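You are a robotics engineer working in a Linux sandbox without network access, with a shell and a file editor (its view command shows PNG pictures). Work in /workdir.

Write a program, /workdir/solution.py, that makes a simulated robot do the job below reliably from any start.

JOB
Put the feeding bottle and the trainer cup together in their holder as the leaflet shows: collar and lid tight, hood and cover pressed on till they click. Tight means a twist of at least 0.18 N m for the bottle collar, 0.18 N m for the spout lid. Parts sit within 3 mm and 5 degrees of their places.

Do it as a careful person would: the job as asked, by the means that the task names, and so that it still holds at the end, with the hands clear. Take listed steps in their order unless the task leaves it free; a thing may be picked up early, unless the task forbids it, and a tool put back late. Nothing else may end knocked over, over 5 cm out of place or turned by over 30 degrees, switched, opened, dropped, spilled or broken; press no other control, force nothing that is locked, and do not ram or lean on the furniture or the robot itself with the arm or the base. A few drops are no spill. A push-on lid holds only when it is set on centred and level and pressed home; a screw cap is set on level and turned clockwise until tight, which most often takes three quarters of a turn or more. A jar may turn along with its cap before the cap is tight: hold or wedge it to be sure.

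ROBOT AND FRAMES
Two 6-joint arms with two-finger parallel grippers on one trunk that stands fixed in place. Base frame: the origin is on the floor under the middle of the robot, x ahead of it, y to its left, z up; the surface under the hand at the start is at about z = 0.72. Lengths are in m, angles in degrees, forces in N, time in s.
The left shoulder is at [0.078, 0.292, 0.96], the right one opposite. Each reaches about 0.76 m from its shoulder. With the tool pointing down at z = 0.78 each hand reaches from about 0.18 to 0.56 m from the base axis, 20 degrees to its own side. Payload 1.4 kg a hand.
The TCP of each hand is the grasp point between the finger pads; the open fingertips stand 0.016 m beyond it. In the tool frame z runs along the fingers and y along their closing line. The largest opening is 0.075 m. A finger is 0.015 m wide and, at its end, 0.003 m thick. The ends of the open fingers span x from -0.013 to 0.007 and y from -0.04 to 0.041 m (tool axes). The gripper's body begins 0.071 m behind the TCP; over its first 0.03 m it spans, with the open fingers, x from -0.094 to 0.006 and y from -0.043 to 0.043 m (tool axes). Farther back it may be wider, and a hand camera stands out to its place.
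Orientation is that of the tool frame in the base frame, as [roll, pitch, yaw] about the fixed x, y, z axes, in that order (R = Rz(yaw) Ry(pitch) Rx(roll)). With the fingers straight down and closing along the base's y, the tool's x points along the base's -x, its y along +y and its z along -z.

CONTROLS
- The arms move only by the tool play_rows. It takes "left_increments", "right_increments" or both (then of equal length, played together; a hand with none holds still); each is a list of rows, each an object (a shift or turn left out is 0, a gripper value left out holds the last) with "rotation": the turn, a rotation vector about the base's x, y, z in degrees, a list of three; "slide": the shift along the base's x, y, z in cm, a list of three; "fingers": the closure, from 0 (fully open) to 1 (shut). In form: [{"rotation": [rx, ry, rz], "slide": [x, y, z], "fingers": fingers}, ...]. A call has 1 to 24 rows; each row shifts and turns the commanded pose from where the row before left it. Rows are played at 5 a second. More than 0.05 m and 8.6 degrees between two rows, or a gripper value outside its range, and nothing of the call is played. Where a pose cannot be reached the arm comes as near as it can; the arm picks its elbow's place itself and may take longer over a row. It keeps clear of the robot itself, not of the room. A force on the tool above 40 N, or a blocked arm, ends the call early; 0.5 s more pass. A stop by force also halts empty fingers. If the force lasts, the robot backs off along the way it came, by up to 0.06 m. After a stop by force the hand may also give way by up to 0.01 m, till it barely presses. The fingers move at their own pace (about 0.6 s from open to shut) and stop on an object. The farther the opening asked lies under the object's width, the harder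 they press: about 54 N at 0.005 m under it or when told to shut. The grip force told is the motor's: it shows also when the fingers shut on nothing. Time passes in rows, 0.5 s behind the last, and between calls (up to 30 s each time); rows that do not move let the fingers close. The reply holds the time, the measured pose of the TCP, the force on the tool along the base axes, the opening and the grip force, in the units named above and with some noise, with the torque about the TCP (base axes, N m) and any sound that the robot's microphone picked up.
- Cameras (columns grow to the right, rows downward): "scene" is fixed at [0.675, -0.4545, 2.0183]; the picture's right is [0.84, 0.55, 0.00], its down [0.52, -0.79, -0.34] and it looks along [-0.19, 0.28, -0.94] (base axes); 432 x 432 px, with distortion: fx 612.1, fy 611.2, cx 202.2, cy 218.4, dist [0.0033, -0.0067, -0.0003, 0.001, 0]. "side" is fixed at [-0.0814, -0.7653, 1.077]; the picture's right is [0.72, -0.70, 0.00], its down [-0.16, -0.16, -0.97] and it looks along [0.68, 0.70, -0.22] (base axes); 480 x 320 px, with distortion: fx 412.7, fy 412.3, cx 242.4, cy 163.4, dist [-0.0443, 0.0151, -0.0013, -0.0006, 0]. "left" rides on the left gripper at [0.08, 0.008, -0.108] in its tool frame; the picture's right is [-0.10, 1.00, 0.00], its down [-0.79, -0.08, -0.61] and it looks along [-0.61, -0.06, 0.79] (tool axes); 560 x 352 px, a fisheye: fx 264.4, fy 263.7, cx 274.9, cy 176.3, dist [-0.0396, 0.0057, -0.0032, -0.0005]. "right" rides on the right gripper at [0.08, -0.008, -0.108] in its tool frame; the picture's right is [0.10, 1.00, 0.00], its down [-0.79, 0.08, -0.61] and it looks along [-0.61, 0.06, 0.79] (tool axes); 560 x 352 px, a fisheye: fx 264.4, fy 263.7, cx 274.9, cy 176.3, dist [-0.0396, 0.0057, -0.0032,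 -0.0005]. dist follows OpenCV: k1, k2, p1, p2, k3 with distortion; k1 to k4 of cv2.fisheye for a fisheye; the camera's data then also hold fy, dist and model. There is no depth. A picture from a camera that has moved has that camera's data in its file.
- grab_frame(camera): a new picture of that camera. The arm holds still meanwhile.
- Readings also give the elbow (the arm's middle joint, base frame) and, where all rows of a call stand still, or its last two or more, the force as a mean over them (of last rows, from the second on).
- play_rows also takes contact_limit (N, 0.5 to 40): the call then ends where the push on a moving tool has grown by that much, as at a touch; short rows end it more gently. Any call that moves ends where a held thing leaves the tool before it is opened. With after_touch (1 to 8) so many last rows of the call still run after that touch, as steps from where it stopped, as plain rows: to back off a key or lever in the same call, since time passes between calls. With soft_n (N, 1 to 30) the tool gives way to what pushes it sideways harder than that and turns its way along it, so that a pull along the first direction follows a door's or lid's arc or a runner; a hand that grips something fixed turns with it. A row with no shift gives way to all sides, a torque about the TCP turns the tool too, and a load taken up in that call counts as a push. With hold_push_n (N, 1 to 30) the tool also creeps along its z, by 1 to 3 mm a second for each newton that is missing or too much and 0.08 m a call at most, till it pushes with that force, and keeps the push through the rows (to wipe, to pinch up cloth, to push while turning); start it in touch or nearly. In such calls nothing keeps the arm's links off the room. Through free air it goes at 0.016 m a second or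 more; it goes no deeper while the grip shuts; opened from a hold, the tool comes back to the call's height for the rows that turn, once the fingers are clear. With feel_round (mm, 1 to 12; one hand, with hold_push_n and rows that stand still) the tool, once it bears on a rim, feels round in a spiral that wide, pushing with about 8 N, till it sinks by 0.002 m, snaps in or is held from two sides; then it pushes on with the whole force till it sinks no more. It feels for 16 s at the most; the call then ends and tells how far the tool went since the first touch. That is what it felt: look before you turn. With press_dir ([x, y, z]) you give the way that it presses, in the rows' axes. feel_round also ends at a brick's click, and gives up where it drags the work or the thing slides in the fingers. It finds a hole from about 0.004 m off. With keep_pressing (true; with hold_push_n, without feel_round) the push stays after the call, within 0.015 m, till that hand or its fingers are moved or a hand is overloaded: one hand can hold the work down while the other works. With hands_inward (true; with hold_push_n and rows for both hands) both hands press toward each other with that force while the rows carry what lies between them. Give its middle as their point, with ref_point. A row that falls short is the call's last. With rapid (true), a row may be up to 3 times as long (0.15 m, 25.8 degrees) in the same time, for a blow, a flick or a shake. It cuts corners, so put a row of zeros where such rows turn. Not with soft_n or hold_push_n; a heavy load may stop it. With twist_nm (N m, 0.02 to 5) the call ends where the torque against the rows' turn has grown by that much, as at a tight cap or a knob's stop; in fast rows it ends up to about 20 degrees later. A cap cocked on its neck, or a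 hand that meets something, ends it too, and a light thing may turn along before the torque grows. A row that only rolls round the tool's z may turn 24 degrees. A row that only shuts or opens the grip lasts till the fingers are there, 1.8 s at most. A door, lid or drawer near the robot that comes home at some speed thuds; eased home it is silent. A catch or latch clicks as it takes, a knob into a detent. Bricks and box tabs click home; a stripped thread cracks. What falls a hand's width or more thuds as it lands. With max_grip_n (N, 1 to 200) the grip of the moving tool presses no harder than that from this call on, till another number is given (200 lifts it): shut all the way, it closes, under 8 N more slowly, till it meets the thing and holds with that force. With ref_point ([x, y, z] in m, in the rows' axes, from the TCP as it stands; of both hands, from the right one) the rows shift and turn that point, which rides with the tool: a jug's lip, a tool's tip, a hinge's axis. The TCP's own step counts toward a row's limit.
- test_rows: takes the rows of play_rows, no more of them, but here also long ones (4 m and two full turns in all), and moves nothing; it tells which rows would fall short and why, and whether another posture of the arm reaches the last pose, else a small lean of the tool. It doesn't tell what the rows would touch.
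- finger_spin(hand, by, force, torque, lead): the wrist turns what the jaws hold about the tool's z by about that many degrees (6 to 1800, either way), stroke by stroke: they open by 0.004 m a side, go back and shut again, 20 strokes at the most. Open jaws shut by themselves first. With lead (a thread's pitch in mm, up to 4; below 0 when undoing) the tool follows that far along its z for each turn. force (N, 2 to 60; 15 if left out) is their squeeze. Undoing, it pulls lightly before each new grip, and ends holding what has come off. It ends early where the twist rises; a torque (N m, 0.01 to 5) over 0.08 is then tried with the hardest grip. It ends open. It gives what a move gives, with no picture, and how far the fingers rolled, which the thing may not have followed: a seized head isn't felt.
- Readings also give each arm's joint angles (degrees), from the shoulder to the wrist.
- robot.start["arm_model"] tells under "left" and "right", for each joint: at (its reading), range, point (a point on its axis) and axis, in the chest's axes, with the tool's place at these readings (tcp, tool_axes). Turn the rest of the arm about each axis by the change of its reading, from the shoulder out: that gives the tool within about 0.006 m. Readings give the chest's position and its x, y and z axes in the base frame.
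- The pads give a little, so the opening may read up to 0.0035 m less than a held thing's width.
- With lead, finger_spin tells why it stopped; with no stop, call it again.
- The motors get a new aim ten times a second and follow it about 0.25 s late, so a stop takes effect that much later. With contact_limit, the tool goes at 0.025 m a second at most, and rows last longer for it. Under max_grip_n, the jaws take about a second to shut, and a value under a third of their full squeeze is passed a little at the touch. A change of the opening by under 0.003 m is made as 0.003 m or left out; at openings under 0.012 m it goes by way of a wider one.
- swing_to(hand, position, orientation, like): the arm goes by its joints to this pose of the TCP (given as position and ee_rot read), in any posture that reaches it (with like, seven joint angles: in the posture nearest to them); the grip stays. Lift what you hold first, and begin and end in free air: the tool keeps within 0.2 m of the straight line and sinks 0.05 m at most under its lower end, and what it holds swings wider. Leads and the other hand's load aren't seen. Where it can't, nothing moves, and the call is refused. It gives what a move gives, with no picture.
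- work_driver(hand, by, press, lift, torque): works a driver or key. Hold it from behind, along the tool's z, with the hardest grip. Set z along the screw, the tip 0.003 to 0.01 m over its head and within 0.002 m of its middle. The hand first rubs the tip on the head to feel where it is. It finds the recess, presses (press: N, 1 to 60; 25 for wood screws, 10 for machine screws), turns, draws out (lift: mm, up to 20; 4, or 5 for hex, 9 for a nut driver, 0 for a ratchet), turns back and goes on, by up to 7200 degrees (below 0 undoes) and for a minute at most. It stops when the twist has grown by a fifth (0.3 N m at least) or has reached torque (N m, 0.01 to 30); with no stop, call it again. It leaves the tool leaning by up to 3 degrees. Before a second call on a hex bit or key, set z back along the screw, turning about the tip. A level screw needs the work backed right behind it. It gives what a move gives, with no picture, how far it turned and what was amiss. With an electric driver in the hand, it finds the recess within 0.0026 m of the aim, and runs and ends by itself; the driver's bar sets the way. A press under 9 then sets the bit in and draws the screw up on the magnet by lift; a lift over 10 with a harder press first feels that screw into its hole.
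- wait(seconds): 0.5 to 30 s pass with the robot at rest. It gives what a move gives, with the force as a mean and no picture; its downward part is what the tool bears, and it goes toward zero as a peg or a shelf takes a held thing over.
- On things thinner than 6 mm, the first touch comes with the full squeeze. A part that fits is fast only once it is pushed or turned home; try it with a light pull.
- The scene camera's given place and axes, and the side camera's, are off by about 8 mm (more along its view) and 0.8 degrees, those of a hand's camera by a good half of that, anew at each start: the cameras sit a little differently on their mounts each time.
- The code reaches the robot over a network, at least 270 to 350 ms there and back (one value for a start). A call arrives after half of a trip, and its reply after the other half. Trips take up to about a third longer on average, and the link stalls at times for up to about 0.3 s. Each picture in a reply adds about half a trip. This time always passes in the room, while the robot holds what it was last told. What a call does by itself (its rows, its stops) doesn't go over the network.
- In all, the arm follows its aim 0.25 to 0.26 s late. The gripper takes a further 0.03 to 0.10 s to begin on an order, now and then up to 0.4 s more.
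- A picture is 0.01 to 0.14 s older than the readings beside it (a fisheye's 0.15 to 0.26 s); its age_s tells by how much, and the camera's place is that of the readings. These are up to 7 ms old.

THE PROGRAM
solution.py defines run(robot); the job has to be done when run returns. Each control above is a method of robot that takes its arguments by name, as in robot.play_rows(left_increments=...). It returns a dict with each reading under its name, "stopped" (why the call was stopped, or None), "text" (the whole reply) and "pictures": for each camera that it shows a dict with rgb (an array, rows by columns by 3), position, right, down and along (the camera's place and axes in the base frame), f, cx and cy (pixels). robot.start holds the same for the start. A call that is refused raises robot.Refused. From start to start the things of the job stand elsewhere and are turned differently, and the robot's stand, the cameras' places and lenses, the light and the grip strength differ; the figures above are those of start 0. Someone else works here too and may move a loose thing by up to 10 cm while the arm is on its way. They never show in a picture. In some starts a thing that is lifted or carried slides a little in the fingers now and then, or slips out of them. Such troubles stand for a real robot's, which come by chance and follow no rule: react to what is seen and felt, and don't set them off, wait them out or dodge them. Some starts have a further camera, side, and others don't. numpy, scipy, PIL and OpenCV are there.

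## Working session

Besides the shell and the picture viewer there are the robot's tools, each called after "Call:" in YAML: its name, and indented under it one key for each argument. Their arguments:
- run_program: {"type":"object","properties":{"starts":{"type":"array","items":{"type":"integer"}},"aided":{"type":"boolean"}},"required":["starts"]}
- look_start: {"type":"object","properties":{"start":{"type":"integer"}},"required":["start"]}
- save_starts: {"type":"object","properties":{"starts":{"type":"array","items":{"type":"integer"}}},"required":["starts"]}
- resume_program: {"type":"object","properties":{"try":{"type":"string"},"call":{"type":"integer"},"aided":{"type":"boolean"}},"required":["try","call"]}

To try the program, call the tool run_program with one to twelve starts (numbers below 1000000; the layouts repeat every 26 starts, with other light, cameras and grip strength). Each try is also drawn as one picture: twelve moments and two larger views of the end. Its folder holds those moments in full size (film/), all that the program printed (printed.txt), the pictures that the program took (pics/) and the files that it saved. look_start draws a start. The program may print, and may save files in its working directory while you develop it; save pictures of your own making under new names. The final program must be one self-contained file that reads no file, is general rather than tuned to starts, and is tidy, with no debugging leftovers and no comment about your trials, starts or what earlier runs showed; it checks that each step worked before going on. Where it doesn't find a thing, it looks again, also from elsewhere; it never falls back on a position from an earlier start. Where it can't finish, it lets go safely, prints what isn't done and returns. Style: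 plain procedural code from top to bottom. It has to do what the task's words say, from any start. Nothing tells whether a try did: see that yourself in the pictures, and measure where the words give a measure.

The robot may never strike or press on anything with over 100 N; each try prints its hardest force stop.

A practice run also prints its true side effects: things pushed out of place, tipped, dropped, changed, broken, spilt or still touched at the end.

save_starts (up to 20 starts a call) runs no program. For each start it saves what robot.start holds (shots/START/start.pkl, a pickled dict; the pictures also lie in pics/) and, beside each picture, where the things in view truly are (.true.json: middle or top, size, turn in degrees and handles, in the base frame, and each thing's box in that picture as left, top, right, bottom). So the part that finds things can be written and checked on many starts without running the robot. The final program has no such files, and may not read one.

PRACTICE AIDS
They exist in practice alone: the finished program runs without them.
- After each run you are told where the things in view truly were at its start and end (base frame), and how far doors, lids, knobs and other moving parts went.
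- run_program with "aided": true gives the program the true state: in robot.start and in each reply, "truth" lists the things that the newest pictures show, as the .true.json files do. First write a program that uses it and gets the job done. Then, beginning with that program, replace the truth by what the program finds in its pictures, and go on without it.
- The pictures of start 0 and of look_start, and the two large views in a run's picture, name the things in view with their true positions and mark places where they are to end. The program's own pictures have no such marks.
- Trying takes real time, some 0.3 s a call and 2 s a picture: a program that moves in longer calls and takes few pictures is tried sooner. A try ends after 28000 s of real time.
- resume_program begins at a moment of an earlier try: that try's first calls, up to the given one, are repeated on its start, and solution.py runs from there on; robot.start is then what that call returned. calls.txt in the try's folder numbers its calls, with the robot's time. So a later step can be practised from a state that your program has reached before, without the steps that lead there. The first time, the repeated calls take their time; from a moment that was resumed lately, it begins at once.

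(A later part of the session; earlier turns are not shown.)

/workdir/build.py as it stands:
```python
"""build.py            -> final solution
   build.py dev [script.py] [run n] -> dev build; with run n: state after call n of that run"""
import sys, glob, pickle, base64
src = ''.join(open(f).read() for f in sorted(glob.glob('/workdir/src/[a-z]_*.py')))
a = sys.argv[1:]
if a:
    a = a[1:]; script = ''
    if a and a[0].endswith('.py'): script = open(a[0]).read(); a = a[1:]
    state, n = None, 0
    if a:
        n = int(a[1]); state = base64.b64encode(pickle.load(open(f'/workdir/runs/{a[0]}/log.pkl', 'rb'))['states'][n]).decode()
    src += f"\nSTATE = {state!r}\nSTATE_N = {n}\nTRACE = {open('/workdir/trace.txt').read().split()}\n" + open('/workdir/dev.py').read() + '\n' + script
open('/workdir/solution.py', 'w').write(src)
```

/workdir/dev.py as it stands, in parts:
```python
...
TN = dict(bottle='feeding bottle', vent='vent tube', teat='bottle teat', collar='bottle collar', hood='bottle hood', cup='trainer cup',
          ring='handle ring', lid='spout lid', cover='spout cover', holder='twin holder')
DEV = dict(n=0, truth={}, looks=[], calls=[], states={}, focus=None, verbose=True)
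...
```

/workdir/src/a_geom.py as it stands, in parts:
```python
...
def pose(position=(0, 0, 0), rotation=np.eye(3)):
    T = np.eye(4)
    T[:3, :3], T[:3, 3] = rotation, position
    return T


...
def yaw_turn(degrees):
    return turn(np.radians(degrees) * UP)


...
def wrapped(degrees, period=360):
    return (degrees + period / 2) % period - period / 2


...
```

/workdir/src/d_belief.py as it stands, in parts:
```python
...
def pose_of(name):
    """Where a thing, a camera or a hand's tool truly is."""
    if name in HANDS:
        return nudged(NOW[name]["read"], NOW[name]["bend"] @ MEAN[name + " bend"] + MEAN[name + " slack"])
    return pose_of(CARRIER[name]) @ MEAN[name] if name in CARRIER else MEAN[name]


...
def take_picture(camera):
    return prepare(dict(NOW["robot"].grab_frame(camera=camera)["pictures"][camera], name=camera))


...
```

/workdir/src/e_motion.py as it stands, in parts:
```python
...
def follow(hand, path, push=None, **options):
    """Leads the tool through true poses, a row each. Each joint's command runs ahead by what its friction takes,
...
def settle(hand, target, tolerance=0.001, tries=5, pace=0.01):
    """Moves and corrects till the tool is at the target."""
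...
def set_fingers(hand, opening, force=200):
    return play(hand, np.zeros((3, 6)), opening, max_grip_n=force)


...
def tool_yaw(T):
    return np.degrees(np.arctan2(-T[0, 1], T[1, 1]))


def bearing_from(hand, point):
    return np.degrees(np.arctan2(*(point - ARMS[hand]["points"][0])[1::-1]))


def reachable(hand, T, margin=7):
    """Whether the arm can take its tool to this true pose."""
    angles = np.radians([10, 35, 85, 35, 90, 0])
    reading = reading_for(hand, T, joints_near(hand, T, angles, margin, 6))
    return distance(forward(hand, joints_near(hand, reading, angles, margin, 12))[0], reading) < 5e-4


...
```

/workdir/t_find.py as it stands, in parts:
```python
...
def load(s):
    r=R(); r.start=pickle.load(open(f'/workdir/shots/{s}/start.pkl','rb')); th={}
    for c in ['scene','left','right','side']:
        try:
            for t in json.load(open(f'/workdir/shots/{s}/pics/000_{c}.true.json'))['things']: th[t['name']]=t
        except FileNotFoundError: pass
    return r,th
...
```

View /workdir/runs/011_start26/film.png

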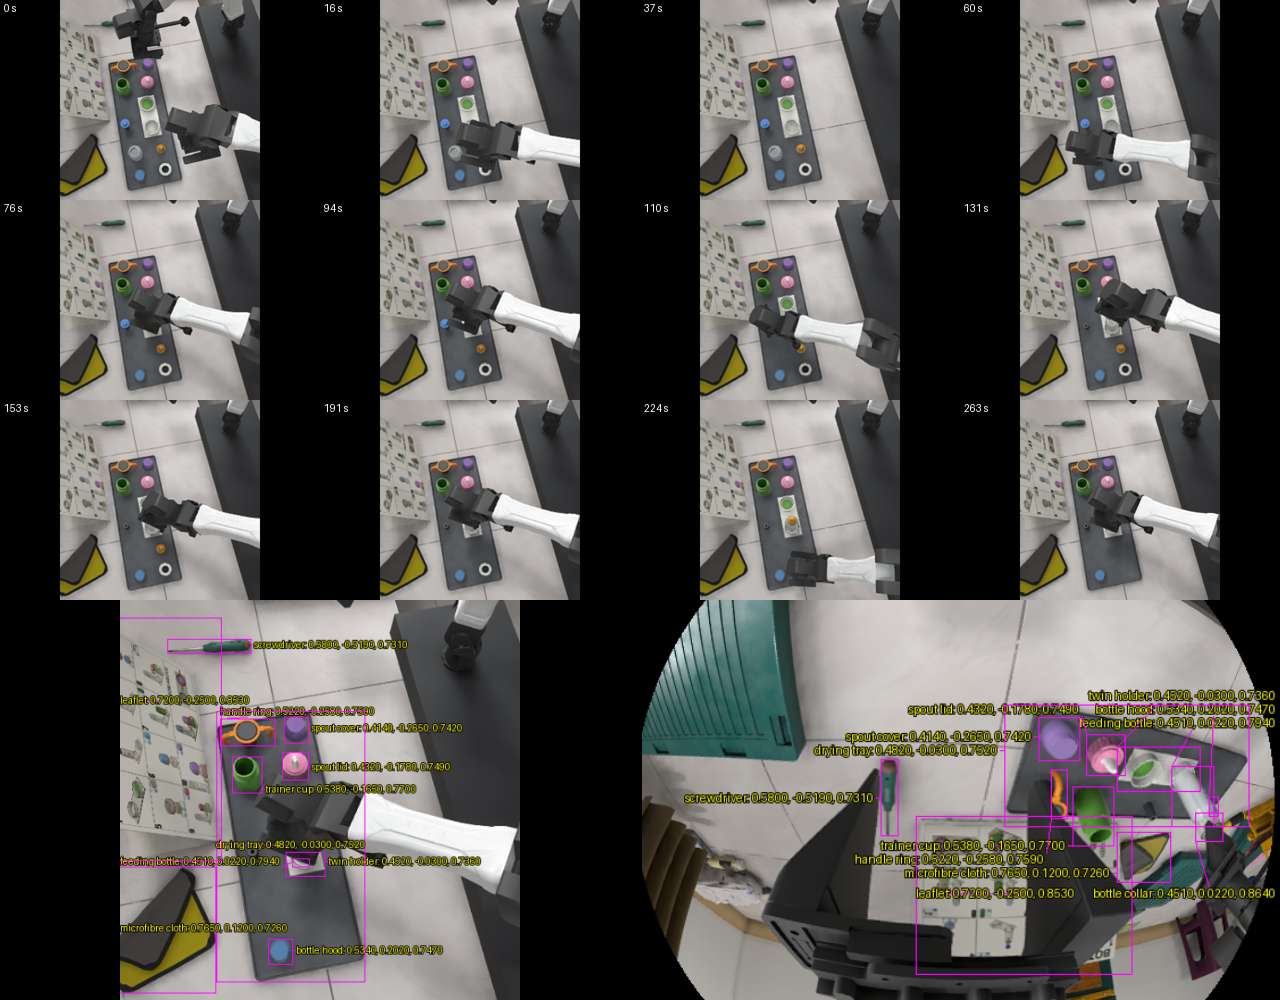

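```bash
cd /workdir; tail -60 runs/011_start26/printed.txt; python3 -c "
import json,glob
d=json.load(open(sorted(glob.glob('shots/0/pics/*scene.true.json'))[0]))
print(json.dumps(d)[:3500])"
```

```text
  #146 t218 l 3x cmd[0. 0. 0.] rot[0. 0. 0.] mv[0. 0. 0.] F[-0.6 -0.6 -0.1] Tz0.06 op68.8 g0 {'max_grip_n': 200}  
 #147 fit left unconfirmed:[] bad:[]
       collar true[-20. 228.   0.] yaw-90.0 tilt0 err[-1.   0.1  0.2] lean0.5 on None
       bottle true[ 0. 52.  5.] yaw-106.0 tilt0 err[ 0.6 -0.3  0.6] lean3.7 on holder
  #148 t220 l 1x cmd[7.  1.3 3.1] rot[ 0.6 -1.   1.1] mv[ 1.9  2.6 -1.1] F[-3.4  1.4  0.9] Tz-0.01 op68.8 g0   
  #149 t222 l 4x cmd[ -7.   -2.2 -35.1] rot[-0.   0.6 -0.6] mv[ -1.2  -1.4 -31.3] F[-0.1 -0.5  1.6] Tz-0.01 op68.8 g0   
 #150 fit left unconfirmed:[] bad:[]
       collar true[-20. 228.   0.] yaw-90.0 tilt0 err[-1.   0.1  0.2] lean0.5 on None
       bottle true[ 0. 52.  5.] yaw-106.0 tilt0 err[ 0.5 -0.3  0.5] lean3.6 on holder
  #151 t224 l 1x cmd[ 0.  -1.  -5.3] rot[ 0.2 -0.1 -0.1] mv[-0.3 -0.4 -6. ] F[0.8 1.  2.1] Tz-0.01 op68.8 g0   
  #152 t225 l 1x cmd[ 4.8 -3.8  3.6] rot[-1.  -0.1 -0.3] mv[ 1.1 -0.2  1.4] F[-0.3  0.9  1.2] Tz0.01 op68.8 g0   
 #153 fit left unconfirmed:[] bad:[]
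       collar true[-20. 228.   0.] yaw-90.0 tilt0 err[-1.1  0.2  0.1] lean0.5 on None
       bottle true[ 0. 52.  5.] yaw-106.0 tilt0 err[ 0.4 -0.4  0.5] lean3.6 on holder
  #154 t228 l 3x cmd[0. 0. 0.] rot[0. 0. 0.] mv[ 0.9 -2.  -0.1] F[-1.7  1.6  1.1] Tz0.03 op47.2 g22 {'max_grip_n': 25}  
 #155 fit left unconfirmed:[] bad:[]
       collar true[-20. 227.   0.] yaw-90.0 tilt0 err[-0.6  0.3 -0.4] lean0.6 on left
       bottle true[ 0. 52.  5.] yaw-106.0 tilt0 err[ 0.2 -0.5  0.4] lean3.5 on holder
  #156 t231 l 3x cmd[ 6.  -1.4 32.4] rot[-0.4 -1.6  0. ] mv[ 1.1 -0.6 22.3] F[-0.7  1.4 -0.7] Tz0.00 op47.2 g22   
 #157 fit left unconfirmed:[] bad:[]
       collar true[-19. 227.  22.] yaw-90.0 tilt0 err[-1.6  0.  -0.4] lean1.3 on left
       bottle true[ 0. 52.  5.] yaw-106.0 tilt0 err[ 0.2 -0.7  0.4] lean3.5 on holder
== #157 set_down collar left -15.00101510074444
  #158 t235 l 8x cmd[ -2.9   0.9 182.6] rot[-0.1 -0.3  0. ] mv[  1.4   0.1 180.5] F[-1.4  0.2 -1.9] Tz-0.04 op47.2 g22   
  #159 t237 l 7x cmd[  16.3 -169.8  -13.1] rot[  1.7   2.1 -14.4] mv[  15.6 -167.8   -2.5] F[1.1 0.4 0.4] Tz-0.04 op47.2 g22   
  #160 t238 l 1x cmd[  0.   -3.9 -14.4] rot[-0.8  0.2 -1.4] mv[ 1.8 -4.6 -9.1] F[0.3 1.  0.1] Tz0.02 op47.2 g22   
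 #161 fit left unconfirmed:[] bad:[]
       collar true[ -1.  52. 189.] yaw-105.0 tilt1 err[-1.   0.9  0.6] lean0.2 on left
       bottle true[ 0. 52.  5.] yaw-106.0 tilt0 err[ 0.3 -0.3  0.4] lean3.5 on holder
  #162 t241 l 2x cmd[-1.  -0.3 -5.9] rot[-0.4  0.   0.6] mv[ -1.7   0.8 -11.8] F[-1.8  1.5 -0.6] Tz0.00 op47.2 g22   
  #163 t242 l 1x cmd[2.2 1.3 2.9] rot[ 0.8 -0.3 -0.3] mv[ 1.  -0.8  4.8] F[-3.8  2.2 -2.1] Tz0.02 op47.2 g22   
  #164 t243 l 1x cmd[0.7 1.5 2.4] rot[-1.  -0.5  0.6] mv[ 2.3 -0.4 -2.3] F[ 0.4 -0.3  0.3] Tz0.03 op47.2 g22   
  #165 t244 l 1x cmd[-5.3  1.1  3.2] rot[0.6 0.4 0.1] mv[-4.8  2.4 -3.2] F[-0.3  1.2 -0.8] Tz-0.03 op47.2 g22   
  #166 t245 l 1x cmd[ 5.3 -1.7 -3.1] rot[-0.1  0.1  0.3] mv[ 3.2 -2.3  8.2] F[-5.4  2.9 -1.5] Tz0.00 op47.2 g22   
 #167 fit left unconfirmed:[] bad:[]
       collar true[ -1.  51. 185.] yaw-105.0 tilt1 err[-1.4  1.   0.3] lean0.4 on left
       bottle true[ 0. 52.  5.] yaw-106.0 tilt0 err[ 0.4 -0.2  0.4] lean3.5 on holder
  #168 t247 l 1x cmd[ 0.8  3.9 -9.9] rot[0.9 0.3 0.1] mv[ 2.2  2.2 -5.1] F[ 1.8 -1.   1.5] Tz0.01 op47.2 g23   
  #169 t248 l 1x cmd[-7.5 -3.2  1.2] rot[-0.2  1.2 -1. ] mv[-5.2  0.1 -3. ] F[ 0.2 -1.1  0.8] Tz0.04 op47.2 g22   
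  #170 t249 l 1x cmd[ 6.2 -1.3  5.6] rot[-0.  -1.5  0.6] mv[ 2.6 -0.8  3.1] F[-3.5  3.5 -1.3] Tz-0.05 op47.2 g22   
 #171 fit left unconfirmed:[] bad:[]
       collar true[ -2.  53. 180.] yaw-105.0 tilt1 err[-0.5  0.6  0.2] lean0.3 on left
       bottle true[ 0. 52.  5.] yaw-106.0 tilt0 err[ 0.5 -0.1  0.4] lean3.5 on holder
  #172 t252 l 6x cmd[ -2.1   0.4 -39.2] rot[-0.7  0.6 -0.1] mv[  0.7  -1.4 -32.2] F[ 2.3 -1.4  1.9] Tz0.01 op47.2 g22   
  #173 t253 l 1x cmd[ 0.9  2.5 -1. ] rot[ 0.2  0.1 -0.2] mv[-0.3  1.7 -3.6] F[ 2.3 -2.8  0.3] Tz0.02 op47.2 g22   
  #174 t254 l 1x cmd[ 0.6 -1.9  6.4] rot[-0.2 -0.1 -0.1] mv[-1.3  0.4  1.3] F[-3.7  3.  -0.7] Tz-0.01 op47.2 g22   
  #175 t256 l 1x cmd[0.5 0.  1.1] rot[-0.6 -0.6  0.4] mv[ 2.1 -2.4  0.6] F[-0.2 -0.5 -0.3] Tz-0.04 op47.2 g22   
  #176 t257 l 1x cmd[-1.4  3.8 -0. ] rot[1.3 0.3 0.3] mv[-1.2  2.9 -0.2] F[ 0.7 -1.5  0.2] Tz-0.04 op47.2 g22   
 #177 fit left unconfirmed:[] bad:[]
       collar true[ -3.  53. 145.] yaw-105.0 tilt1 err[-0.8  0.8  0.7] lean0.2 on left
       bottle true[ 0. 52.  5.] yaw-106.0 tilt0 err[ 0.6 -0.1  0.4] lean3.6 on holder
  #178 t259 l 3x cmd[  1.9   0.2 -20.9] rot[-0.   0.   0.4] mv[  2.   -0.7 -12.7] F[ 1.5 -0.8  1.2] Tz-0.04 op47.2 g22   
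  #179 t260 l 1x cmd[-3.  -0.7 -1.3] rot[-0.1  0.7 -0.2] mv[-1.3 -0.5 -1.6] F[ 0.2 -0.1  1. ] Tz-0.02 op47.2 g22   
 #180 fit left unconfirmed:[] bad:[]
       collar true[ -2.  52. 132.] yaw-105.0 tilt1 err[-0.6  1.   0.2] lean0.1 on left
       bottle true[ 0. 52.  5.] yaw-106.0 tilt0 err[ 0.7 -0.2  0.4] lean3.6 on holder
  #181 t263 l 4x cmd[ 1.1 -0.7 -7.5] rot[-0.4 -0.2 -0.6] mv[ 0.9 -0.2 -5.2] F[-0.9 -0.1  2.6] Tz0.02 op47.2 g23   
 #182 fit left unconfirmed:[] bad:[]
       collar true[ -1.  52. 127.] yaw-105.0 tilt0 err[-0.8  0.8 -0.1] lean0.6 on left
       bottle true[-1. 52.  5.] yaw-106.0 tilt0 err[ 1.8 -0.4  0.4] lean3.6 on holder
{"time_s": 0.0, "things": [{"name": "feeding bottle", "centre": [0.534, 0.118, 0.789], "size": [0.052, 0.052, 0.128], "yaw": -90.0, "tilt": 0, "foot_top_z": [0.725, 0.853], "box": [282, 143, 312, 185]}, {"name": "vent tube", "centre": [0.554, 0.0, 0.77], "size": [0.036, 0.036, 0.091], "yaw": -90.0, "tilt": 0, "foot_top_z": [0.725, 0.816], "box": [270, 200, 287, 217]}, {"name": "bottle teat", "centre": [0.432, 0.115, 0.746], "size": [0.036, 0.036, 0.042], "yaw": -90.0, "tilt": 0, "foot_top_z": [0.725, 0.767], "box": [247, 144, 262, 161]}, {"name": "trainer cup", "centre": [0.538, -0.165, 0.77], "size": [0.056, 0.056, 0.09], "yaw": -90.0, "tilt": 0, "foot_top_z": [0.725, 0.815], "box": [217, 256, 244, 290]}, {"name": "handle ring", "centre": [0.522, -0.258, 0.759], "size": [0.124, 0.057, 0.052], "yaw": 0.0, "tilt": 0, "foot_top_z": [0.733, 0.785], "box": [175, 289, 224, 323]}, {"name": "bottle collar", "centre": [0.432, 0.198, 0.737], "size": [0.049, 0.049, 0.024], "yaw": -90.0, "tilt": 0, "foot_top_z": [0.725, 0.749], "box": [262, 114, 284, 137]}, {"name": "bottle hood", "centre": [0.534, 0.202, 0.747], "size": [0.048, 0.048, 0.045],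 "yaw": -90.0, "tilt": 0, "foot_top_z": [0.725, 0.77], "box": [302, 131, 323, 156]}, {"name": "spout lid", "centre": [0.432, -0.178, 0.749], "size": [0.056, 0.056, 0.049], "yaw": -90.0, "tilt": 0, "foot_top_z": [0.725, 0.774], "box": [172, 241, 198, 269]}, {"name": "spout cover", "centre": [0.414, -0.265, 0.742], "size": [0.055, 0.055, 0.034], "yaw": -90.0, "tilt": 0, "foot_top_z": [0.725, 0.759], "box": [143, 271, 168, 298]}, {"name": "twin holder", "centre": [0.452, -0.03, 0.736], "size": [0.18, 0.074, 0.022], "yaw": -90.0, "tilt": 0, "foot_top_z": [0.725, 0.747], "box": [193, 169, 263, 248]}, {"name": "drying tray", "centre": [0.482, -0.03, 0.752], "size": [0.56, 0.22, 0.065], "yaw": -90.0, "tilt": 0, "foot_top_z": [0.72, 0.785], "box": [130, 102, 342, 346]}, {"name": "screwdriver", "centre": [0.618, 0.401, 0.733], "size": [0.027, 0.027, 0.172], "yaw": 42.0, "tilt": 90, "foot_top_z": [0.72, 0.747], "box": [370, 66, 394, 130]}, {"name": "leaflet", "centre": [0.72, -0.25, 0.853], "size": [0.42, 0.193, 0.265], "yaw": -89.0, "tilt": 0, "foot_top_z": [0.72, 0.985], "box": [189, 251, 386, 450]}]}
```

```bash
cd /workdir; cat > x1.py <<'EOF'
def swung(T, centre, degrees):
    return pose(centre, yaw_turn(degrees)) @ pose(-centre) @ T
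def tru(*names):
    for n in names:
        t = DEV['truth'].get(TN[n])
        if t: print('        ', n, np.array(t['centre'])*1000, 'yaw', t['yaw'], 'tilt', t['tilt'], t['n'])
def script():
    DEV['verbose'] = True; DEV['focus'] = None
    hand = 'left'
    centre = pose_of('collar')[:3, 3].copy()
    T0 = pose_of(hand)
    print('yaw', tool_yaw(T0), 'bearing', bearing_from(hand, centre))
    print([ (a, reachable(hand, swung(T0, centre, a))) for a in range(-120, 121, 15)])
    a = 0
    for stroke in range(4):
        end = -75
        while a > end:
            r = follow(hand, [swung(T0, centre, a - 5*k) for k in range(1, 6)], push=(0,0,-3), twist_nm=0.3)
            a -= 25
            take_picture('right'); tru('collar', 'bottle', 'holder')
            print('      tool yaw', tool_yaw(pose_of(hand)), 'T', r['left_torque'])
            if r['stopped']:
                print(r['text']); return
        set_fingers(hand, 0.069)
        follow(hand, [swung(T0, centre, x) for x in np.linspace(a, 50, 24)])
        a = 50
        settle(hand, swung(T0, centre, a))
        take_picture('right'); tru('collar', 'bottle')
        set_fingers(hand, 0, 25)
EOF
python3 build.py dev x1.py 011_start26 182
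```

```text
(no output)
```

Call:
resume_program:
  try: "011_start26"
  call: 182
  aided: true

```text
start 26: the program ran to its end; ended at 361 s after 62 calls; force stops 0; side effects: fb collar is still touched; picture: runs/012_start26/film.png
truly, at the start (base frame, m): feeding bottle middle [0.534, 0.118, 0.789], turned -90.0 degrees; vent tube middle [0.554, 0.0, 0.77], turned -90.0 degrees; bottle teat middle [0.432, 0.115, 0.746], turned -90.0 degrees; trainer cup middle [0.538, -0.165, 0.77], turned -90.0 degrees; handle ring middle [0.522, -0.258, 0.759], turned 0.0 degrees; bottle collar middle [0.432, 0.198, 0.737], turned -90.0 degrees; bottle hood middle [0.534, 0.202, 0.747], turned -90.0 degrees; spout lid middle [0.432, -0.178, 0.749], turned -90.0 degrees; spout cover middle [0.414, -0.265, 0.742], turned -90.0 degrees; twin holder middle [0.452, -0.03, 0.736], turned -90.0 degrees; drying tray middle [0.482, -0.03, 0.752], turned -90.0 degrees; leaflet middle [0.72, -0.25, 0.853], turned -89.0 degrees; screwdriver middle [0.58, -0.519, 0.731], turned 84.0 degrees
truly, at the end (base frame, m): feeding bottle middle [0.452, 0.022, 0.794], turned -148.0 degrees; vent tube middle [0.452, 0.023, 0.826], turned -116.0 degrees; bottle teat middle [0.451, 0.024, 0.882], turned -160.0 degrees; trainer cup middle [0.538, -0.165, 0.77], turned -90.0 degrees; handle ring middle [0.522, -0.258, 0.759], turned 0.0 degrees; bottle collar middle [0.451, 0.024, 0.86], turned 165.0 degrees; bottle hood middle [0.534, 0.202, 0.747], turned -90.0 degrees; spout lid middle [0.432, -0.178, 0.749], turned -90.0 degrees; spout cover middle [0.414, -0.265, 0.742], turned -90.0 degrees; twin holder middle [0.451, -0.03, 0.736], turned -90.0 degrees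; drying tray middle [0.482, -0.03, 0.752], turned -90.0 degrees; screwdriver middle [0.58, -0.519, 0.731], turned 84.0 degrees; microfibre cloth middle [0.765, 0.12, 0.726], its own corners [[0.659, 0.159, 0.723], [0.681, 0.022, 0.732], [0.786, 0.189, 0.728], [0.846, 0.219, 0.724]], 62% lying open; leaflet middle [0.72, -0.25, 0.853], turned -89.0 degrees
truly, parts that move: right pink door pivot pin slides from 0 (shut) to 8 (open) mm: -0 at the start, -0 to -0 on the way, -0 at the end; left orange cabinet door turns from 0 (shut) to 150 (open) degrees: 0 at the start, 0 to 0 on the way, 0 at the end
p48.2 g26 {'max_grip_n': 25}  
  #229 t338 l 5x cmd[-10.9   6.9  -3.2] rot[  0.    2.7 -26.1] mv[-0.8  1.2 -0.7] F[ 3.8 -4.2  3.5] Tz0.07 op48.2 g25 {'twist_nm': 0.3}  
         collar [452.  20. 861.] yaw -94.0 tilt 1 230
         bottle [452.  21. 794.] yaw -144.0 tilt 1 230
         holder [452. -30. 736.] yaw -90.0 tilt 0 230
      tool yaw -4.585354054117457 T [-0.04, -0.02, 0.07]
  #231 t340 l 5x cmd[-0.2  1.8 -0.8] rot[ -0.6   0.9 -25.2] mv[-0.8  0.8 -0.6] F[-0.9 -1.4  2.3] Tz0.07 op48.2 g26 {'twist_nm': 0.3}  
         collar [451.  20. 861.] yaw -120.0 tilt 1 232
         bottle [452.  21. 794.] yaw -145.0 tilt 1 232
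         holder [452. -30. 736.] yaw -90.0 tilt 0 232
      tool yaw -29.98422567998006 T [-0.15, 0.0, 0.07]
  #233 t343 l 5x cmd[ 0.3  1.6 -9.5] rot[ -0.4   2.5 -24.9] mv[ 0.8  0.5 -0.5] F[-2.3  1.5  3.2] Tz0.07 op48.2 g26 {'twist_nm': 0.3}  
         collar [450.  19. 861.] yaw -145.0 tilt 1 234
         bottle [451.  20. 794.] yaw -146.0 tilt 1 234
         holder [452. -30. 736.] yaw -90.0 tilt 0 234
      tool yaw -55.10881479546312 T [-0.07, -0.02, 0.07]
  #235 t345 l 5x cmd[1.9 0.3 0.5] rot[ -1.6   1.  -24.9] mv[1.  1.3 0.1] F[-4.1  1.7  2. ] Tz0.04 op48.2 g26 {'twist_nm': 0.3}  
         collar [450.  21. 861.] yaw -170.0 tilt 1 236
         bottle [451.  21. 794.] yaw -146.0 tilt 1 236
         holder [452. -30. 736.] yaw -90.0 tilt 0 236
      tool yaw -80.19862427186274 T [-0.06, -0.01, 0.04]
  #237 t348 l 5x cmd[ 2.  -1.   0.7] rot[ -1.7   0.8 -24.9] mv[1.  0.2 0.3] F[-6.7  3.1  1.4] Tz0.09 op48.2 g26 {'twist_nm': 0.3}  
         collar [449.  21. 860.] yaw 165.0 tilt 1 238
         bottle [451.  21. 794.] yaw -148.0 tilt 1 238
         holder [452. -30. 736.] yaw -90.0 tilt 0 238
      tool yaw -105.15441293028788 T [0.0, 0.01, 0.09]
  #239 t350 l 3x cmd[0. 0. 0.] rot[0. 0. 0.] mv[-1.8  1.3 -2.2] F[-1.   0.3  0.8] Tz0.05 op69.1 g0 {'max_grip_n': 200}  
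  #240 t356 l 24x cmd[ 1.4 -8.5 12.7] rot[  0.5  -4.6 125.5] mv[-1.7 -1.9  5.3] F[-2.   2.2 -0.6] Tz-0.02 op69.1 g0   
  #241 t357 l 1x cmd[ 0.2 -2.3  5.8] rot[-1.3 -1.2 -0.1] mv[ 1.2 -3.   0.1] F[ 4.9 -4.9  0.8] Tz-0.02 op69.1 g0   
  #242 t358 l 1x cmd[-0.9  0.6 -1.4] rot[-0.4  0.1  0.1] mv[-1.7  1.2 -4.1] F[ 2.4 -2.8  0.6] Tz-0.04 op69.1 g0   
         collar [452.  21. 860.] yaw 165.0 tilt 0 243
         bottle [452.  21. 794.] yaw -148.0 tilt 0 243
  #244 t361 l 3x cmd[0. 0. 0.] rot[0. 0. 0.] mv[ 0.1  0.  -1.5] F[-0.2 -0.2  0.4] Tz-0.04 op48.2 g21 {'max_grip_n': 25}
```

```bash
cd /workdir; grep -v "holder \[" runs/012_start26/printed.txt | head -120 | cut -c1-170
```

```text
yaw -29.985600498012744 bearing -35.06405112441219
[(-120, np.False_), (-105, np.False_), (-90, np.True_), (-75, np.True_), (-60, np.True_), (-45, np.True_), (-30, np.True_), (-15, np.True_), (0, np.True_), (15, np.True_)
  #183 t265 l 5x cmd[-3.3  3.5 -4.6] rot[ -0.5   2.6 -25.1] mv[ 1.6  0.3 -0.1] F[-3.7  1.7  2. ] Tz0.06 op47.2 g22 {'twist_nm': 0.3}  
         collar [452.  21. 863.] yaw -130.0 tilt 1 184
         bottle [452.  21. 794.] yaw -112.0 tilt 1 184
      tool yaw -54.79421945172259 T [-0.03, -0.08, 0.06]
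  #185 t268 l 5x cmd[ 0.7 -0.1  0.5] rot[ -1.5   1.2 -25.1] mv[ 0.4 -1.4 -0.2] F[-5.3  1.8  1.3] Tz0.06 op47.2 g22 {'twist_nm': 0.3}  
         collar [451.  20. 863.] yaw -155.0 tilt 1 186
         bottle [452.  21. 794.] yaw -113.0 tilt 1 186
      tool yaw -79.96714626830193 T [-0.09, -0.04, 0.06]
  #187 t270 l 5x cmd[1.4 0.  0.7] rot[ -1.5   1.  -25. ] mv[1.4 0.8 0.8] F[-0.1 -0.6  2. ] Tz0.07 op47.2 g22 {'twist_nm': 0.3}  
         collar [451.  20. 863.] yaw 180.0 tilt 1 188
         bottle [452.  21. 794.] yaw -114.0 tilt 1 188
      tool yaw -105.06459436304796 T [-0.03, -0.04, 0.07]
  #189 t272 l 3x cmd[0. 0. 0.] rot[0. 0. 0.] mv[-5.2  3.4 -8.4] F[-2.   1.3 -0.2] Tz0.03 op69.1 g0 {'max_grip_n': 200}  
  #190 t278 l 24x cmd[  4.2 -10.1  18.5] rot[ -0.3  -5.8 125.8] mv[ 2.2 -7.7 16.8] F[-1.7  2.9 -0.6] Tz-0.08 op69.1 g0   
  #191 t279 l 1x cmd[-0.5  2.8 -1.6] rot[-2.  -0.7 -0.5] mv[ -2.    2.3 -13.9] F[ 2.4 -2.  -0.6] Tz0.02 op69.1 g0   
  #192 t280 l 1x cmd[0.  0.1 3.8] rot[-0.6 -0.4 -0. ] mv[ 0.6 -0.2  5.6] F[ 2.1 -2.2  1.1] Tz0.01 op69.1 g0   
         collar [453.  22. 863.] yaw 180.0 tilt 0 193
         bottle [453.  21. 794.] yaw -114.0 tilt 0 193
  #194 t283 l 3x cmd[0. 0. 0.] rot[0. 0. 0.] mv[ 0.2 -0.5  0.4] F[ 1.2 -1.2  0.5] Tz0.04 op47.5 g21 {'max_grip_n': 25}  
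  #195 t285 l 5x cmd[ -6.1   5.2 -12.1] rot[  0.5   2.5 -25. ] mv[ 0.3  1.  -0.9] F[ 2.  -3.1  3.4] Tz0.09 op47.5 g21 {'twist_nm': 0.3}  
         collar [453.  20. 863.] yaw 155.0 tilt 1 196
         bottle [453.  21. 794.] yaw -115.0 tilt 1 196
      tool yaw -4.563690090846655 T [-0.03, -0.01, 0.09]
  #197 t288 l 5x cmd[-0.2  1.9 -1.1] rot[ -0.9   0.8 -25.2] mv[-0.5  1.8 -0.8] F[ 1.1 -1.6  2.5] Tz0.08 op47.5 g22 {'twist_nm': 0.3}  
         collar [452.  20. 863.] yaw 130.0 tilt 1 198
         bottle [452.  21. 794.] yaw -115.0 tilt 1 198
      tool yaw -29.872107346785995 T [-0.06, 0.0, 0.08]
  #199 t290 l 5x cmd[ 0.5  1.  -9.1] rot[ -0.6   2.6 -25. ] mv[ 2.   1.  -0.3] F[-2.1  2.1  2.2] Tz0.07 op47.5 g22 {'twist_nm': 0.3}  
         collar [452.  20. 862.] yaw 105.0 tilt 1 200
         bottle [452.  21. 794.] yaw -116.0 tilt 1 200
      tool yaw -54.84400292031653 T [-0.04, -0.05, 0.07]
  #201 t293 l 5x cmd[ 1.4 -0.6  0.8] rot[ -1.6   0.9 -25. ] mv[ 0.7  0.9 -0.2] F[-2.8  1.5  2.7] Tz0.07 op47.5 g21 {'twist_nm': 0.3}  
         collar [451.  21. 862.] yaw 80.0 tilt 1 202
         bottle [452.  21. 794.] yaw -116.0 tilt 1 202
      tool yaw -79.92809298577455 T [-0.02, 0.03, 0.07]
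  #203 t295 l 5x cmd[ 1.8 -1.8  1.5] rot[ -1.7   0.9 -25. ] mv[ 2.3 -0.8  0.4] F[-2.9  2.   0.2] Tz0.04 op47.5 g21 {'twist_nm': 0.3}  
         collar [451.  20. 862.] yaw 55.0 tilt 1 204
         bottle [452.  21. 794.] yaw -117.0 tilt 1 204
      tool yaw -105.11711943125569 T [0.01, -0.03, 0.04]
  #205 t297 l 3x cmd[0. 0. 0.] rot[0. 0. 0.] mv[-2.4  0.5 -3.8] F[-1.9  1.1  0.7] Tz0.04 op68.8 g0 {'max_grip_n': 200}  
  #206 t303 l 24x cmd[ 1.  -8.1 14.8] rot[  0.3  -5.  125.7] mv[-3.8 -5.9  9.9] F[-3.9  3.2 -1. ] Tz-0.05 op68.8 g0   
  #207 t304 l 1x cmd[2.4 1.6 6.8] rot[-1.7 -0.9 -0.5] mv[ 2.3  1.8 -3.2] F[ 5.7 -6.2  0.7] Tz0.00 op68.8 g0   
  #208 t305 l 1x cmd[-1.3  0.5 -3.3] rot[-0.2  0.   0.5] mv[-1.2  0.7 -2.1] F[ 2.  -1.1  1.4] Tz-0.01 op68.8 g0   
         collar [453.  22. 862.] yaw 55.0 tilt 0 209
         bottle [453.  22. 794.] yaw -117.0 tilt 0 209
  #210 t309 l 3x cmd[0. 0. 0.] rot[0. 0. 0.] mv[-0.3 -0.3  0.2] F[ 0.  -1.1  0.9] Tz0.03 op48.2 g26 {'max_grip_n': 25}  
  #211 t310 l 5x cmd[ -5.6   5.2 -11.5] rot[  0.4   2.6 -25.5] mv[ 0.2  1.9 -0.9] F[ 4.  -2.9  3. ] Tz0.06 op48.2 g26 {'twist_nm': 0.3}  
         collar [452.  23. 862.] yaw 30.0 tilt 0 212
         bottle [452.  23. 794.] yaw -123.0 tilt 0 212
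      tool yaw -4.78896352354238 T [0.03, -0.03, 0.06]
  #213 t313 l 5x cmd[ 0.3  0.7 -0.1] rot[ -1.1   0.8 -25. ] mv[ 1.   1.  -0.5] F[ 1.7 -1.8  1.8] Tz0.05 op48.2 g26 {'twist_nm': 0.3}  
         collar [452.  22. 862.] yaw 5.0 tilt 0 214
         bottle [452.  22. 794.] yaw -124.0 tilt 0 214
      tool yaw -29.99908230370793 T [0.04, -0.06, 0.05]
  #215 t315 l 5x cmd[ 0.   0.5 -8.8] rot[ -0.5   2.3 -24.9] mv[ 0.2  1.3 -0.7] F[-3.   2.4  2.2] Tz0.05 op48.2 g26 {'twist_nm': 0.3}  
         collar [451.  22. 861.] yaw -20.0 tilt 0 216
         bottle [451.  21. 794.] yaw -133.0 tilt 0 216
      tool yaw -54.973706082504286 T [0.08, -0.11, 0.05]
  #217 t318 l 5x cmd[ 2.  -1.1  1.2] rot[ -1.8   0.5 -24.9] mv[3.  0.  0.4] F[-4.2  3.2  1. ] Tz0.06 op48.2 g26 {'twist_nm': 0.3}  
         collar [452.  21. 861.] yaw -45.0 tilt 0 218
         bottle [451.  21. 794.] yaw -137.0 tilt 0 218
      tool yaw -79.93022520404084 T [0.04, -0.09, 0.06]
  #219 t320 l 5x cmd[ 1.1 -1.7  1.3] rot[ -1.8   0.6 -25. ] mv[ 2.5 -1.5  0.3] F[0.1 0.7 1.5] Tz0.10 op48.2 g26 {'twist_nm': 0.3}  
         collar [452.  20. 861.] yaw -70.0 tilt 0 220
         bottle [452.  21. 794.] yaw -143.0 tilt 0 220
      tool yaw -104.91776553496327 T [0.09, -0.09, 0.1]
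  #221 t322 l 3x cmd[0. 0. 0.] rot[0. 0. 0.] mv[-1.2 -1.4  0. ] F[-0.9  0.8  0.8] Tz0.01 op69.1 g0 {'max_grip_n': 200}  
  #222 t328 l 24x cmd[-1.  -5.9 11.3] rot[  0.9  -4.5 125.6] mv[-7.5 -3.8  2.9] F[-2.8  3.7  0.1] Tz-0.05 op69.1 g0   
  #223 t329 l 1x cmd[ 3.1  2.1 -1.1] rot[-0.6  0.2  0.2] mv[1.6 0.  0.3] F[ 1.3 -1.3  0.2] Tz0.02 op69.1 g0   
  #224 t330 l 1x cmd[-1.5  3.8 -3. ] rot[-0.   0.6 -0.4] mv[-0.5  2.3 -3.2] F[ 1.1 -1.9  0.1] Tz0.03 op69.1 g0   
  #225 t332 l 1x cmd[ 2.7 -0.3  7.1] rot[-0.1 -0.7  0.7] mv[-0.9  1.7  0.9] F[ 0.7 -1.7 -0.8] Tz0.00 op69.1 g0   
  #226 t333 l 1x cmd[ 3.5 -2.8 -3.4] rot[-0.4 -0.6  0.3] mv[ 2.2 -1.7  1.3] F[-3.2  2.9  0.1] Tz-0.02 op69.1 g0   
         collar [452.  21. 861.] yaw -70.0 tilt 0 227
         bottle [452.  21. 794.] yaw -143.0 tilt 0 227
  #228 t336 l 3x cmd[0. 0. 0.] rot[0. 0. 0.] mv[ 1.8 -0.9  0.4] F[ 0.8 -1.4  1.1] Tz-0.01 op48.2 g26 {'max_grip_n': 25}  
  #229 t338 l 5x cmd[-10.9   6.9  -3.2] rot[  0.    2.7 -26.1] mv[-0.8  1.2 -0.7] F[ 3.8 -4.2  3.5] Tz0.07 op48.2 g25 {'twist_nm': 0.3}  
         collar [452.  20. 861.] yaw -94.0 tilt 1 230
         bottle [452.  21. 794.] yaw -144.0 tilt 1 230
      tool yaw -4.585354054117457 T [-0.04, -0.02, 0.07]
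  #231 t340 l 5x cmd[-0.2  1.8 -0.8] rot[ -0.6   0.9 -25.2] mv[-0.8  0.8 -0.6] F[-0.9 -1.4  2.3] Tz0.07 op48.2 g26 {'twist_nm': 0.3}  
         collar [451.  20. 861.] yaw -120.0 tilt 1 232
         bottle [452.  21. 794.] yaw -145.0 tilt 1 232
      tool yaw -29.98422567998006 T [-0.15, 0.0, 0.07]
  #233 t343 l 5x cmd[ 0.3  1.6 -9.5] rot[ -0.4   2.5 -24.9] mv[ 0.8  0.5 -0.5] F[-2.3  1.5  3.2] Tz0.07 op48.2 g26 {'twist_nm': 0.3}  
         collar [450.  19. 861.] yaw -145.0 tilt 1 234
         bottle [451.  20. 794.] yaw -146.0 tilt 1 234
      tool yaw -55.10881479546312 T [-0.07, -0.02, 0.07]
  #235 t345 l 5x cmd[1.9 0.3 0.5] rot[ -1.6   1.  -24.9] mv[1.  1.3 0.1] F[-4.1  1.7  2. ] Tz0.04 op48.2 g26 {'twist_nm': 0.3}  
         collar [450.  21. 861.] yaw -170.0 tilt 1 236
         bottle [451.  21. 794.] yaw -146.0 tilt 1 236
      tool yaw -80.19862427186274 T [-0.06, -0.01, 0.04]
  #237 t348 l 5x cmd[ 2.  -1.   0.7] rot[ -1.7   0.8 -24.9] mv[1.  0.2 0.3] F[-6.7  3.1  1.4] Tz0.09 op48.2 g26 {'twist_nm': 0.3}  
         collar [449.  21. 860.] yaw 165.0 tilt 1 238
         bottle [451.  21. 794.] yaw -148.0 tilt 1 238
      tool yaw -105.15441293028788 T [0.0, 0.01, 0.09]
  #239 t350 l 3x cmd[0. 0. 0.] rot[0. 0. 0.] mv[-1.8  1.3 -2.2] F[-1.   0.3  0.8] Tz0.05 op69.1 g0 {'max_grip_n': 200}  
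  #240 t356 l 24x cmd[ 1.4 -8.5 12.7] rot[  0.5  -4.6 125.5] mv[-1.7 -1.9  5.3] F[-2.   2.2 -0.6] Tz-0.02 op69.1 g0   
  #241 t357 l 1x cmd[ 0.2 -2.3  5.8] rot[-1.3 -1.2 -0.1] mv[ 1.2 -3.   0.1] F[ 4.9 -4.9  0.8] Tz-0.02 op69.1 g0   
  #242 t358 l 1x cmd[-0.9  0.6 -1.4] rot[-0.4  0.1  0.1] mv[-1.7  1.2 -4.1] F[ 2.4 -2.8  0.6] Tz-0.04 op69.1 g0   
         collar [452.  21. 860.] yaw 165.0 tilt 0 243
         bottle [452.  21. 794.] yaw -148.0 tilt 0 243
  #244 t361 l 3x cmd[0. 0. 0.] rot[0. 0. 0.] mv[ 0.1  0.  -1.5] F[-0.2 -0.2  0.4] Tz-0.04 op48.2 g21 {'max_grip_n': 25}  
```

```bash
cd /workdir; cat > x2.py <<'EOF'
def swung(T, centre, degrees):
    return pose(centre, yaw_turn(degrees)) @ pose(-centre) @ T
def tru(*names):
    print('        ', *[f"{n} {np.array(t['centre'])*1000} yaw {t['yaw']} tilt {t['tilt']} |" for n in names for t in [DEV['truth'].get(TN[n])] if t])
def script():
    DEV['verbose'] = True; DEV['focus'] = None
    hand = 'left'
    centre = pose_of('collar')[:3, 3].copy()
    T0 = swung(pose_of(hand), centre, -50)
    a = 50
    for stroke in range(2):
        end = -75
        while a > end:
            r = follow(hand, [swung(T0, centre, a - 5*k) for k in range(1, 6)], push=(0,0,-3), twist_nm=0.3)
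            a -= 25
            take_picture('right'); tru('collar', 'bottle', 'holder')
            if r['stopped']:
                print(r['text']); return
        set_fingers(hand, 0.069)
        follow(hand, [swung(T0, centre, x) for x in np.linspace(a, 50, 24)])
        a = 50
        settle(hand, swung(T0, centre, a))
        take_picture('right'); tru('collar', 'bottle')
        set_fingers(hand, 0, 25)
EOF
python3 build.py dev x2.py 012_start26 244
```

```text
(no output)
```

Call:
resume_program:
  try: "012_start26"
  call: 244
  aided: true

```text
start 26: the program ran to its end; ended at 415 s after 34 calls; force stops 0; side effects: fb collar is still touched; picture: runs/013_start26/film.png
truly, at the start (base frame, m): feeding bottle middle [0.534, 0.118, 0.789], turned -90.0 degrees; vent tube middle [0.554, 0.0, 0.77], turned -90.0 degrees; bottle teat middle [0.432, 0.115, 0.746], turned -90.0 degrees; trainer cup middle [0.538, -0.165, 0.77], turned -90.0 degrees; handle ring middle [0.522, -0.258, 0.759], turned 0.0 degrees; bottle collar middle [0.432, 0.198, 0.737], turned -90.0 degrees; bottle hood middle [0.534, 0.202, 0.747], turned -90.0 degrees; spout lid middle [0.432, -0.178, 0.749], turned -90.0 degrees; spout cover middle [0.414, -0.265, 0.742], turned -90.0 degrees; twin holder middle [0.452, -0.03, 0.736], turned -90.0 degrees; drying tray middle [0.482, -0.03, 0.752], turned -90.0 degrees; leaflet middle [0.72, -0.25, 0.853], turned -89.0 degrees; screwdriver middle [0.58, -0.519, 0.731], turned 84.0 degrees
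truly, at the end (base frame, m): feeding bottle middle [0.451, 0.022, 0.794], turned 119.0 degrees; bottle teat middle [0.45, 0.022, 0.882], turned 106.0 degrees; trainer cup middle [0.538, -0.165, 0.77], turned -90.0 degrees; handle ring middle [0.522, -0.258, 0.759], turned 0.0 degrees; bottle collar middle [0.45, 0.023, 0.859], turned -86.0 degrees; bottle hood middle [0.534, 0.202, 0.747], turned -90.0 degrees; spout lid middle [0.432, -0.178, 0.749], turned -90.0 degrees; spout cover middle [0.414, -0.265, 0.742], turned -90.0 degrees; twin holder middle [0.451, -0.03, 0.736], turned -90.0 degrees; drying tray middle [0.482, -0.03, 0.752], turned -90.0 degrees; screwdriver middle [0.58, -0.519, 0.731], turned 84.0 degrees; microfibre cloth middle [0.765, 0.12, 0.726], its own corners [[0.659, 0.159, 0.723], [0.681, 0.022, 0.732], [0.786, 0.189, 0.728], [0.846, 0.219, 0.724]], 62% lying open; leaflet middle [0.72, -0.25, 0.853], turned -89.0 degrees
.1 g0   
  #259 t385 l 1x cmd[ 0.6  1.  -0.1] rot[-0.2  0.1  0.4] mv[ 1.2  1.2 -0.3] F[ 2.3 -2.8  0.3] Tz-0.01 op69.1 g0   
         collar [451.  23. 859.] yaw 39.0 tilt 0 | bottle [451.  23. 794.] yaw -160.0 tilt 0 |
  #261 t388 l 3x cmd[0. 0. 0.] rot[0. 0. 0.] mv[-0.1  0.6  0.1] F[ 1.2 -1.8 -0.1] Tz-0.01 op47.5 g21 {'max_grip_n': 25}  
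  #262 t390 l 5x cmd[ -5.9   4.3 -11.5] rot[  0.3   2.4 -25.3] mv[ 1.3  0.8 -0.8] F[ 3.2 -2.4  1.6] Tz0.06 op47.5 g21 {'twist_nm': 0.3}  
         collar [452.  22. 859.] yaw 15.0 tilt 1 | bottle [452.  22. 794.] yaw -162.0 tilt 1 | holder [451. -30. 736.] yaw -90.0 tilt 0 |
  #264 t392 l 5x cmd[-0.4  1.3 -0.2] rot[ -0.8   0.7 -25.5] mv[-0.6  0.1 -0.7] F[ 2.5 -2.6  3.2] Tz0.05 op47.5 g21 {'twist_nm': 0.3}  
         collar [450.  21. 859.] yaw -11.0 tilt 1 | bottle [451.  21. 794.] yaw -178.0 tilt 1 | holder [451. -30. 736.] yaw -90.0 tilt 0 |
  #266 t395 l 5x cmd[ 0.   1.4 -8.8] rot[ -0.2   2.3 -24.9] mv[-0.4  1.9 -0.2] F[-2.1  2.   2.1] Tz0.03 op47.5 g21 {'twist_nm': 0.3}  
         collar [449.  22. 859.] yaw -36.0 tilt 1 | bottle [450.  21. 794.] yaw 162.0 tilt 1 | holder [451. -30. 736.] yaw -90.0 tilt 0 |
  #268 t398 l 5x cmd[ 2.1 -0.7  1. ] rot[ -1.8   0.8 -25. ] mv[2.  0.3 0.2] F[-1.7  0.9  1.7] Tz0.08 op47.5 g21 {'twist_nm': 0.3}  
         collar [450.  22. 859.] yaw -61.0 tilt 1 | bottle [450.  22. 794.] yaw 144.0 tilt 1 | holder [451. -30. 736.] yaw -90.0 tilt 0 |
  #270 t400 l 5x cmd[ 1.8 -1.4  1.2] rot[ -1.7   0.7 -25.1] mv[ 2.1 -0.6 -0.1] F[-5.5  3.   0.7] Tz0.12 op47.5 g21 {'twist_nm': 0.3}  
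         collar [450.  22. 859.] yaw -86.0 tilt 0 | bottle [451.  21. 794.] yaw 119.0 tilt 0 | holder [451. -30. 736.] yaw -90.0 tilt 0 |
  #272 t402 l 3x cmd[0. 0. 0.] rot[0. 0. 0.] mv[-0.8 -0.2 -0.3] F[0.2 0.1 1.3] Tz-0.02 op69.5 g0 {'max_grip_n': 200}  
  #273 t408 l 24x cmd[-0.2 -7.1 11.6] rot[  0.7  -4.6 125.7] mv[-5.2 -3.   4.2] F[-5.   5.  -1.2] Tz-0.06 op69.5 g0   
  #274 t409 l 1x cmd[ 1.2  2.1 -0.5] rot[-0.9 -0.1  0. ] mv[ 2.8  0.8 -0.2] F[ 3.4 -3.5  2. ] Tz-0.02 op69.5 g0   
  #275 t410 l 1x cmd[-3.5 -3.5 -0.8] rot[-0.1  0.2 -0.6] mv[-2.5 -1.4 -1.9] F[ 3.2 -1.2  1.4] Tz-0.01 op69.5 g0   
  #276 t411 l 1x cmd[2.8 3.4 2.2] rot[-0.1 -0.2  0.1] mv[0.8 1.  0. ] F[-0.4 -0.2 -0.6] Tz0.02 op69.5 g0   
         collar [451.  21. 859.] yaw -86.0 tilt 0 | bottle [451.  21. 794.] yaw 119.0 tilt 0 |
  #278 t415 l 3x cmd[0. 0. 0.] rot[0. 0. 0.] mv[-0.2 -0.2 -0.7] F[ 0.1 -0.7  0.9] Tz-0.03 op47.2 g21 {'max_grip_n': 25}
```

```bash
cd /workdir; cat > x3.py <<'EOF'
def swung(T, centre, degrees):
    return pose(centre, yaw_turn(degrees)) @ pose(-centre) @ T
def tru(*names):
    print('        ', *[f"{n} {np.array(t['centre'])*1000} yaw {t['yaw']} tilt {t['tilt']} |" for n in names for t in [DEV['truth'].get(TN[n])] if t],
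          'rel', wrapped(DEV['truth'][TN['collar']]['yaw'] - DEV['truth'][TN['bottle']]['yaw']))
def script():
    DEV['verbose'] = True; DEV['focus'] = None
    hand = 'left'
    set_fingers(hand, 0, 200)
    centre = pose_of('collar')[:3, 3].copy()
    T0 = pose_of(hand)
    a = 0
    for push in (8, 8, 14, 14, 20, 20, 26, 26, 26, 26):
        r = follow(hand, [swung(T0, centre, a - 3*k) for k in range(0, 5)], push=(0,0,-push))
        a -= 12
        take_picture('right'); tru('collar', 'bottle', 'holder')
        print('      push', push, 'T', r['left_torque'], 'yaw lag', tool_yaw(pose_of(hand)) - tool_yaw(T0) - a)
        if r['stopped']:
            print(r['text']); return
    follow(hand, [pose_of(hand)]*3)
    set_fingers(hand, 0.069)
    take_picture('right'); tru('collar', 'bottle', 'holder')
EOF
python3 build.py dev x3.py 013_start26 278
```

```text
(no output)
```

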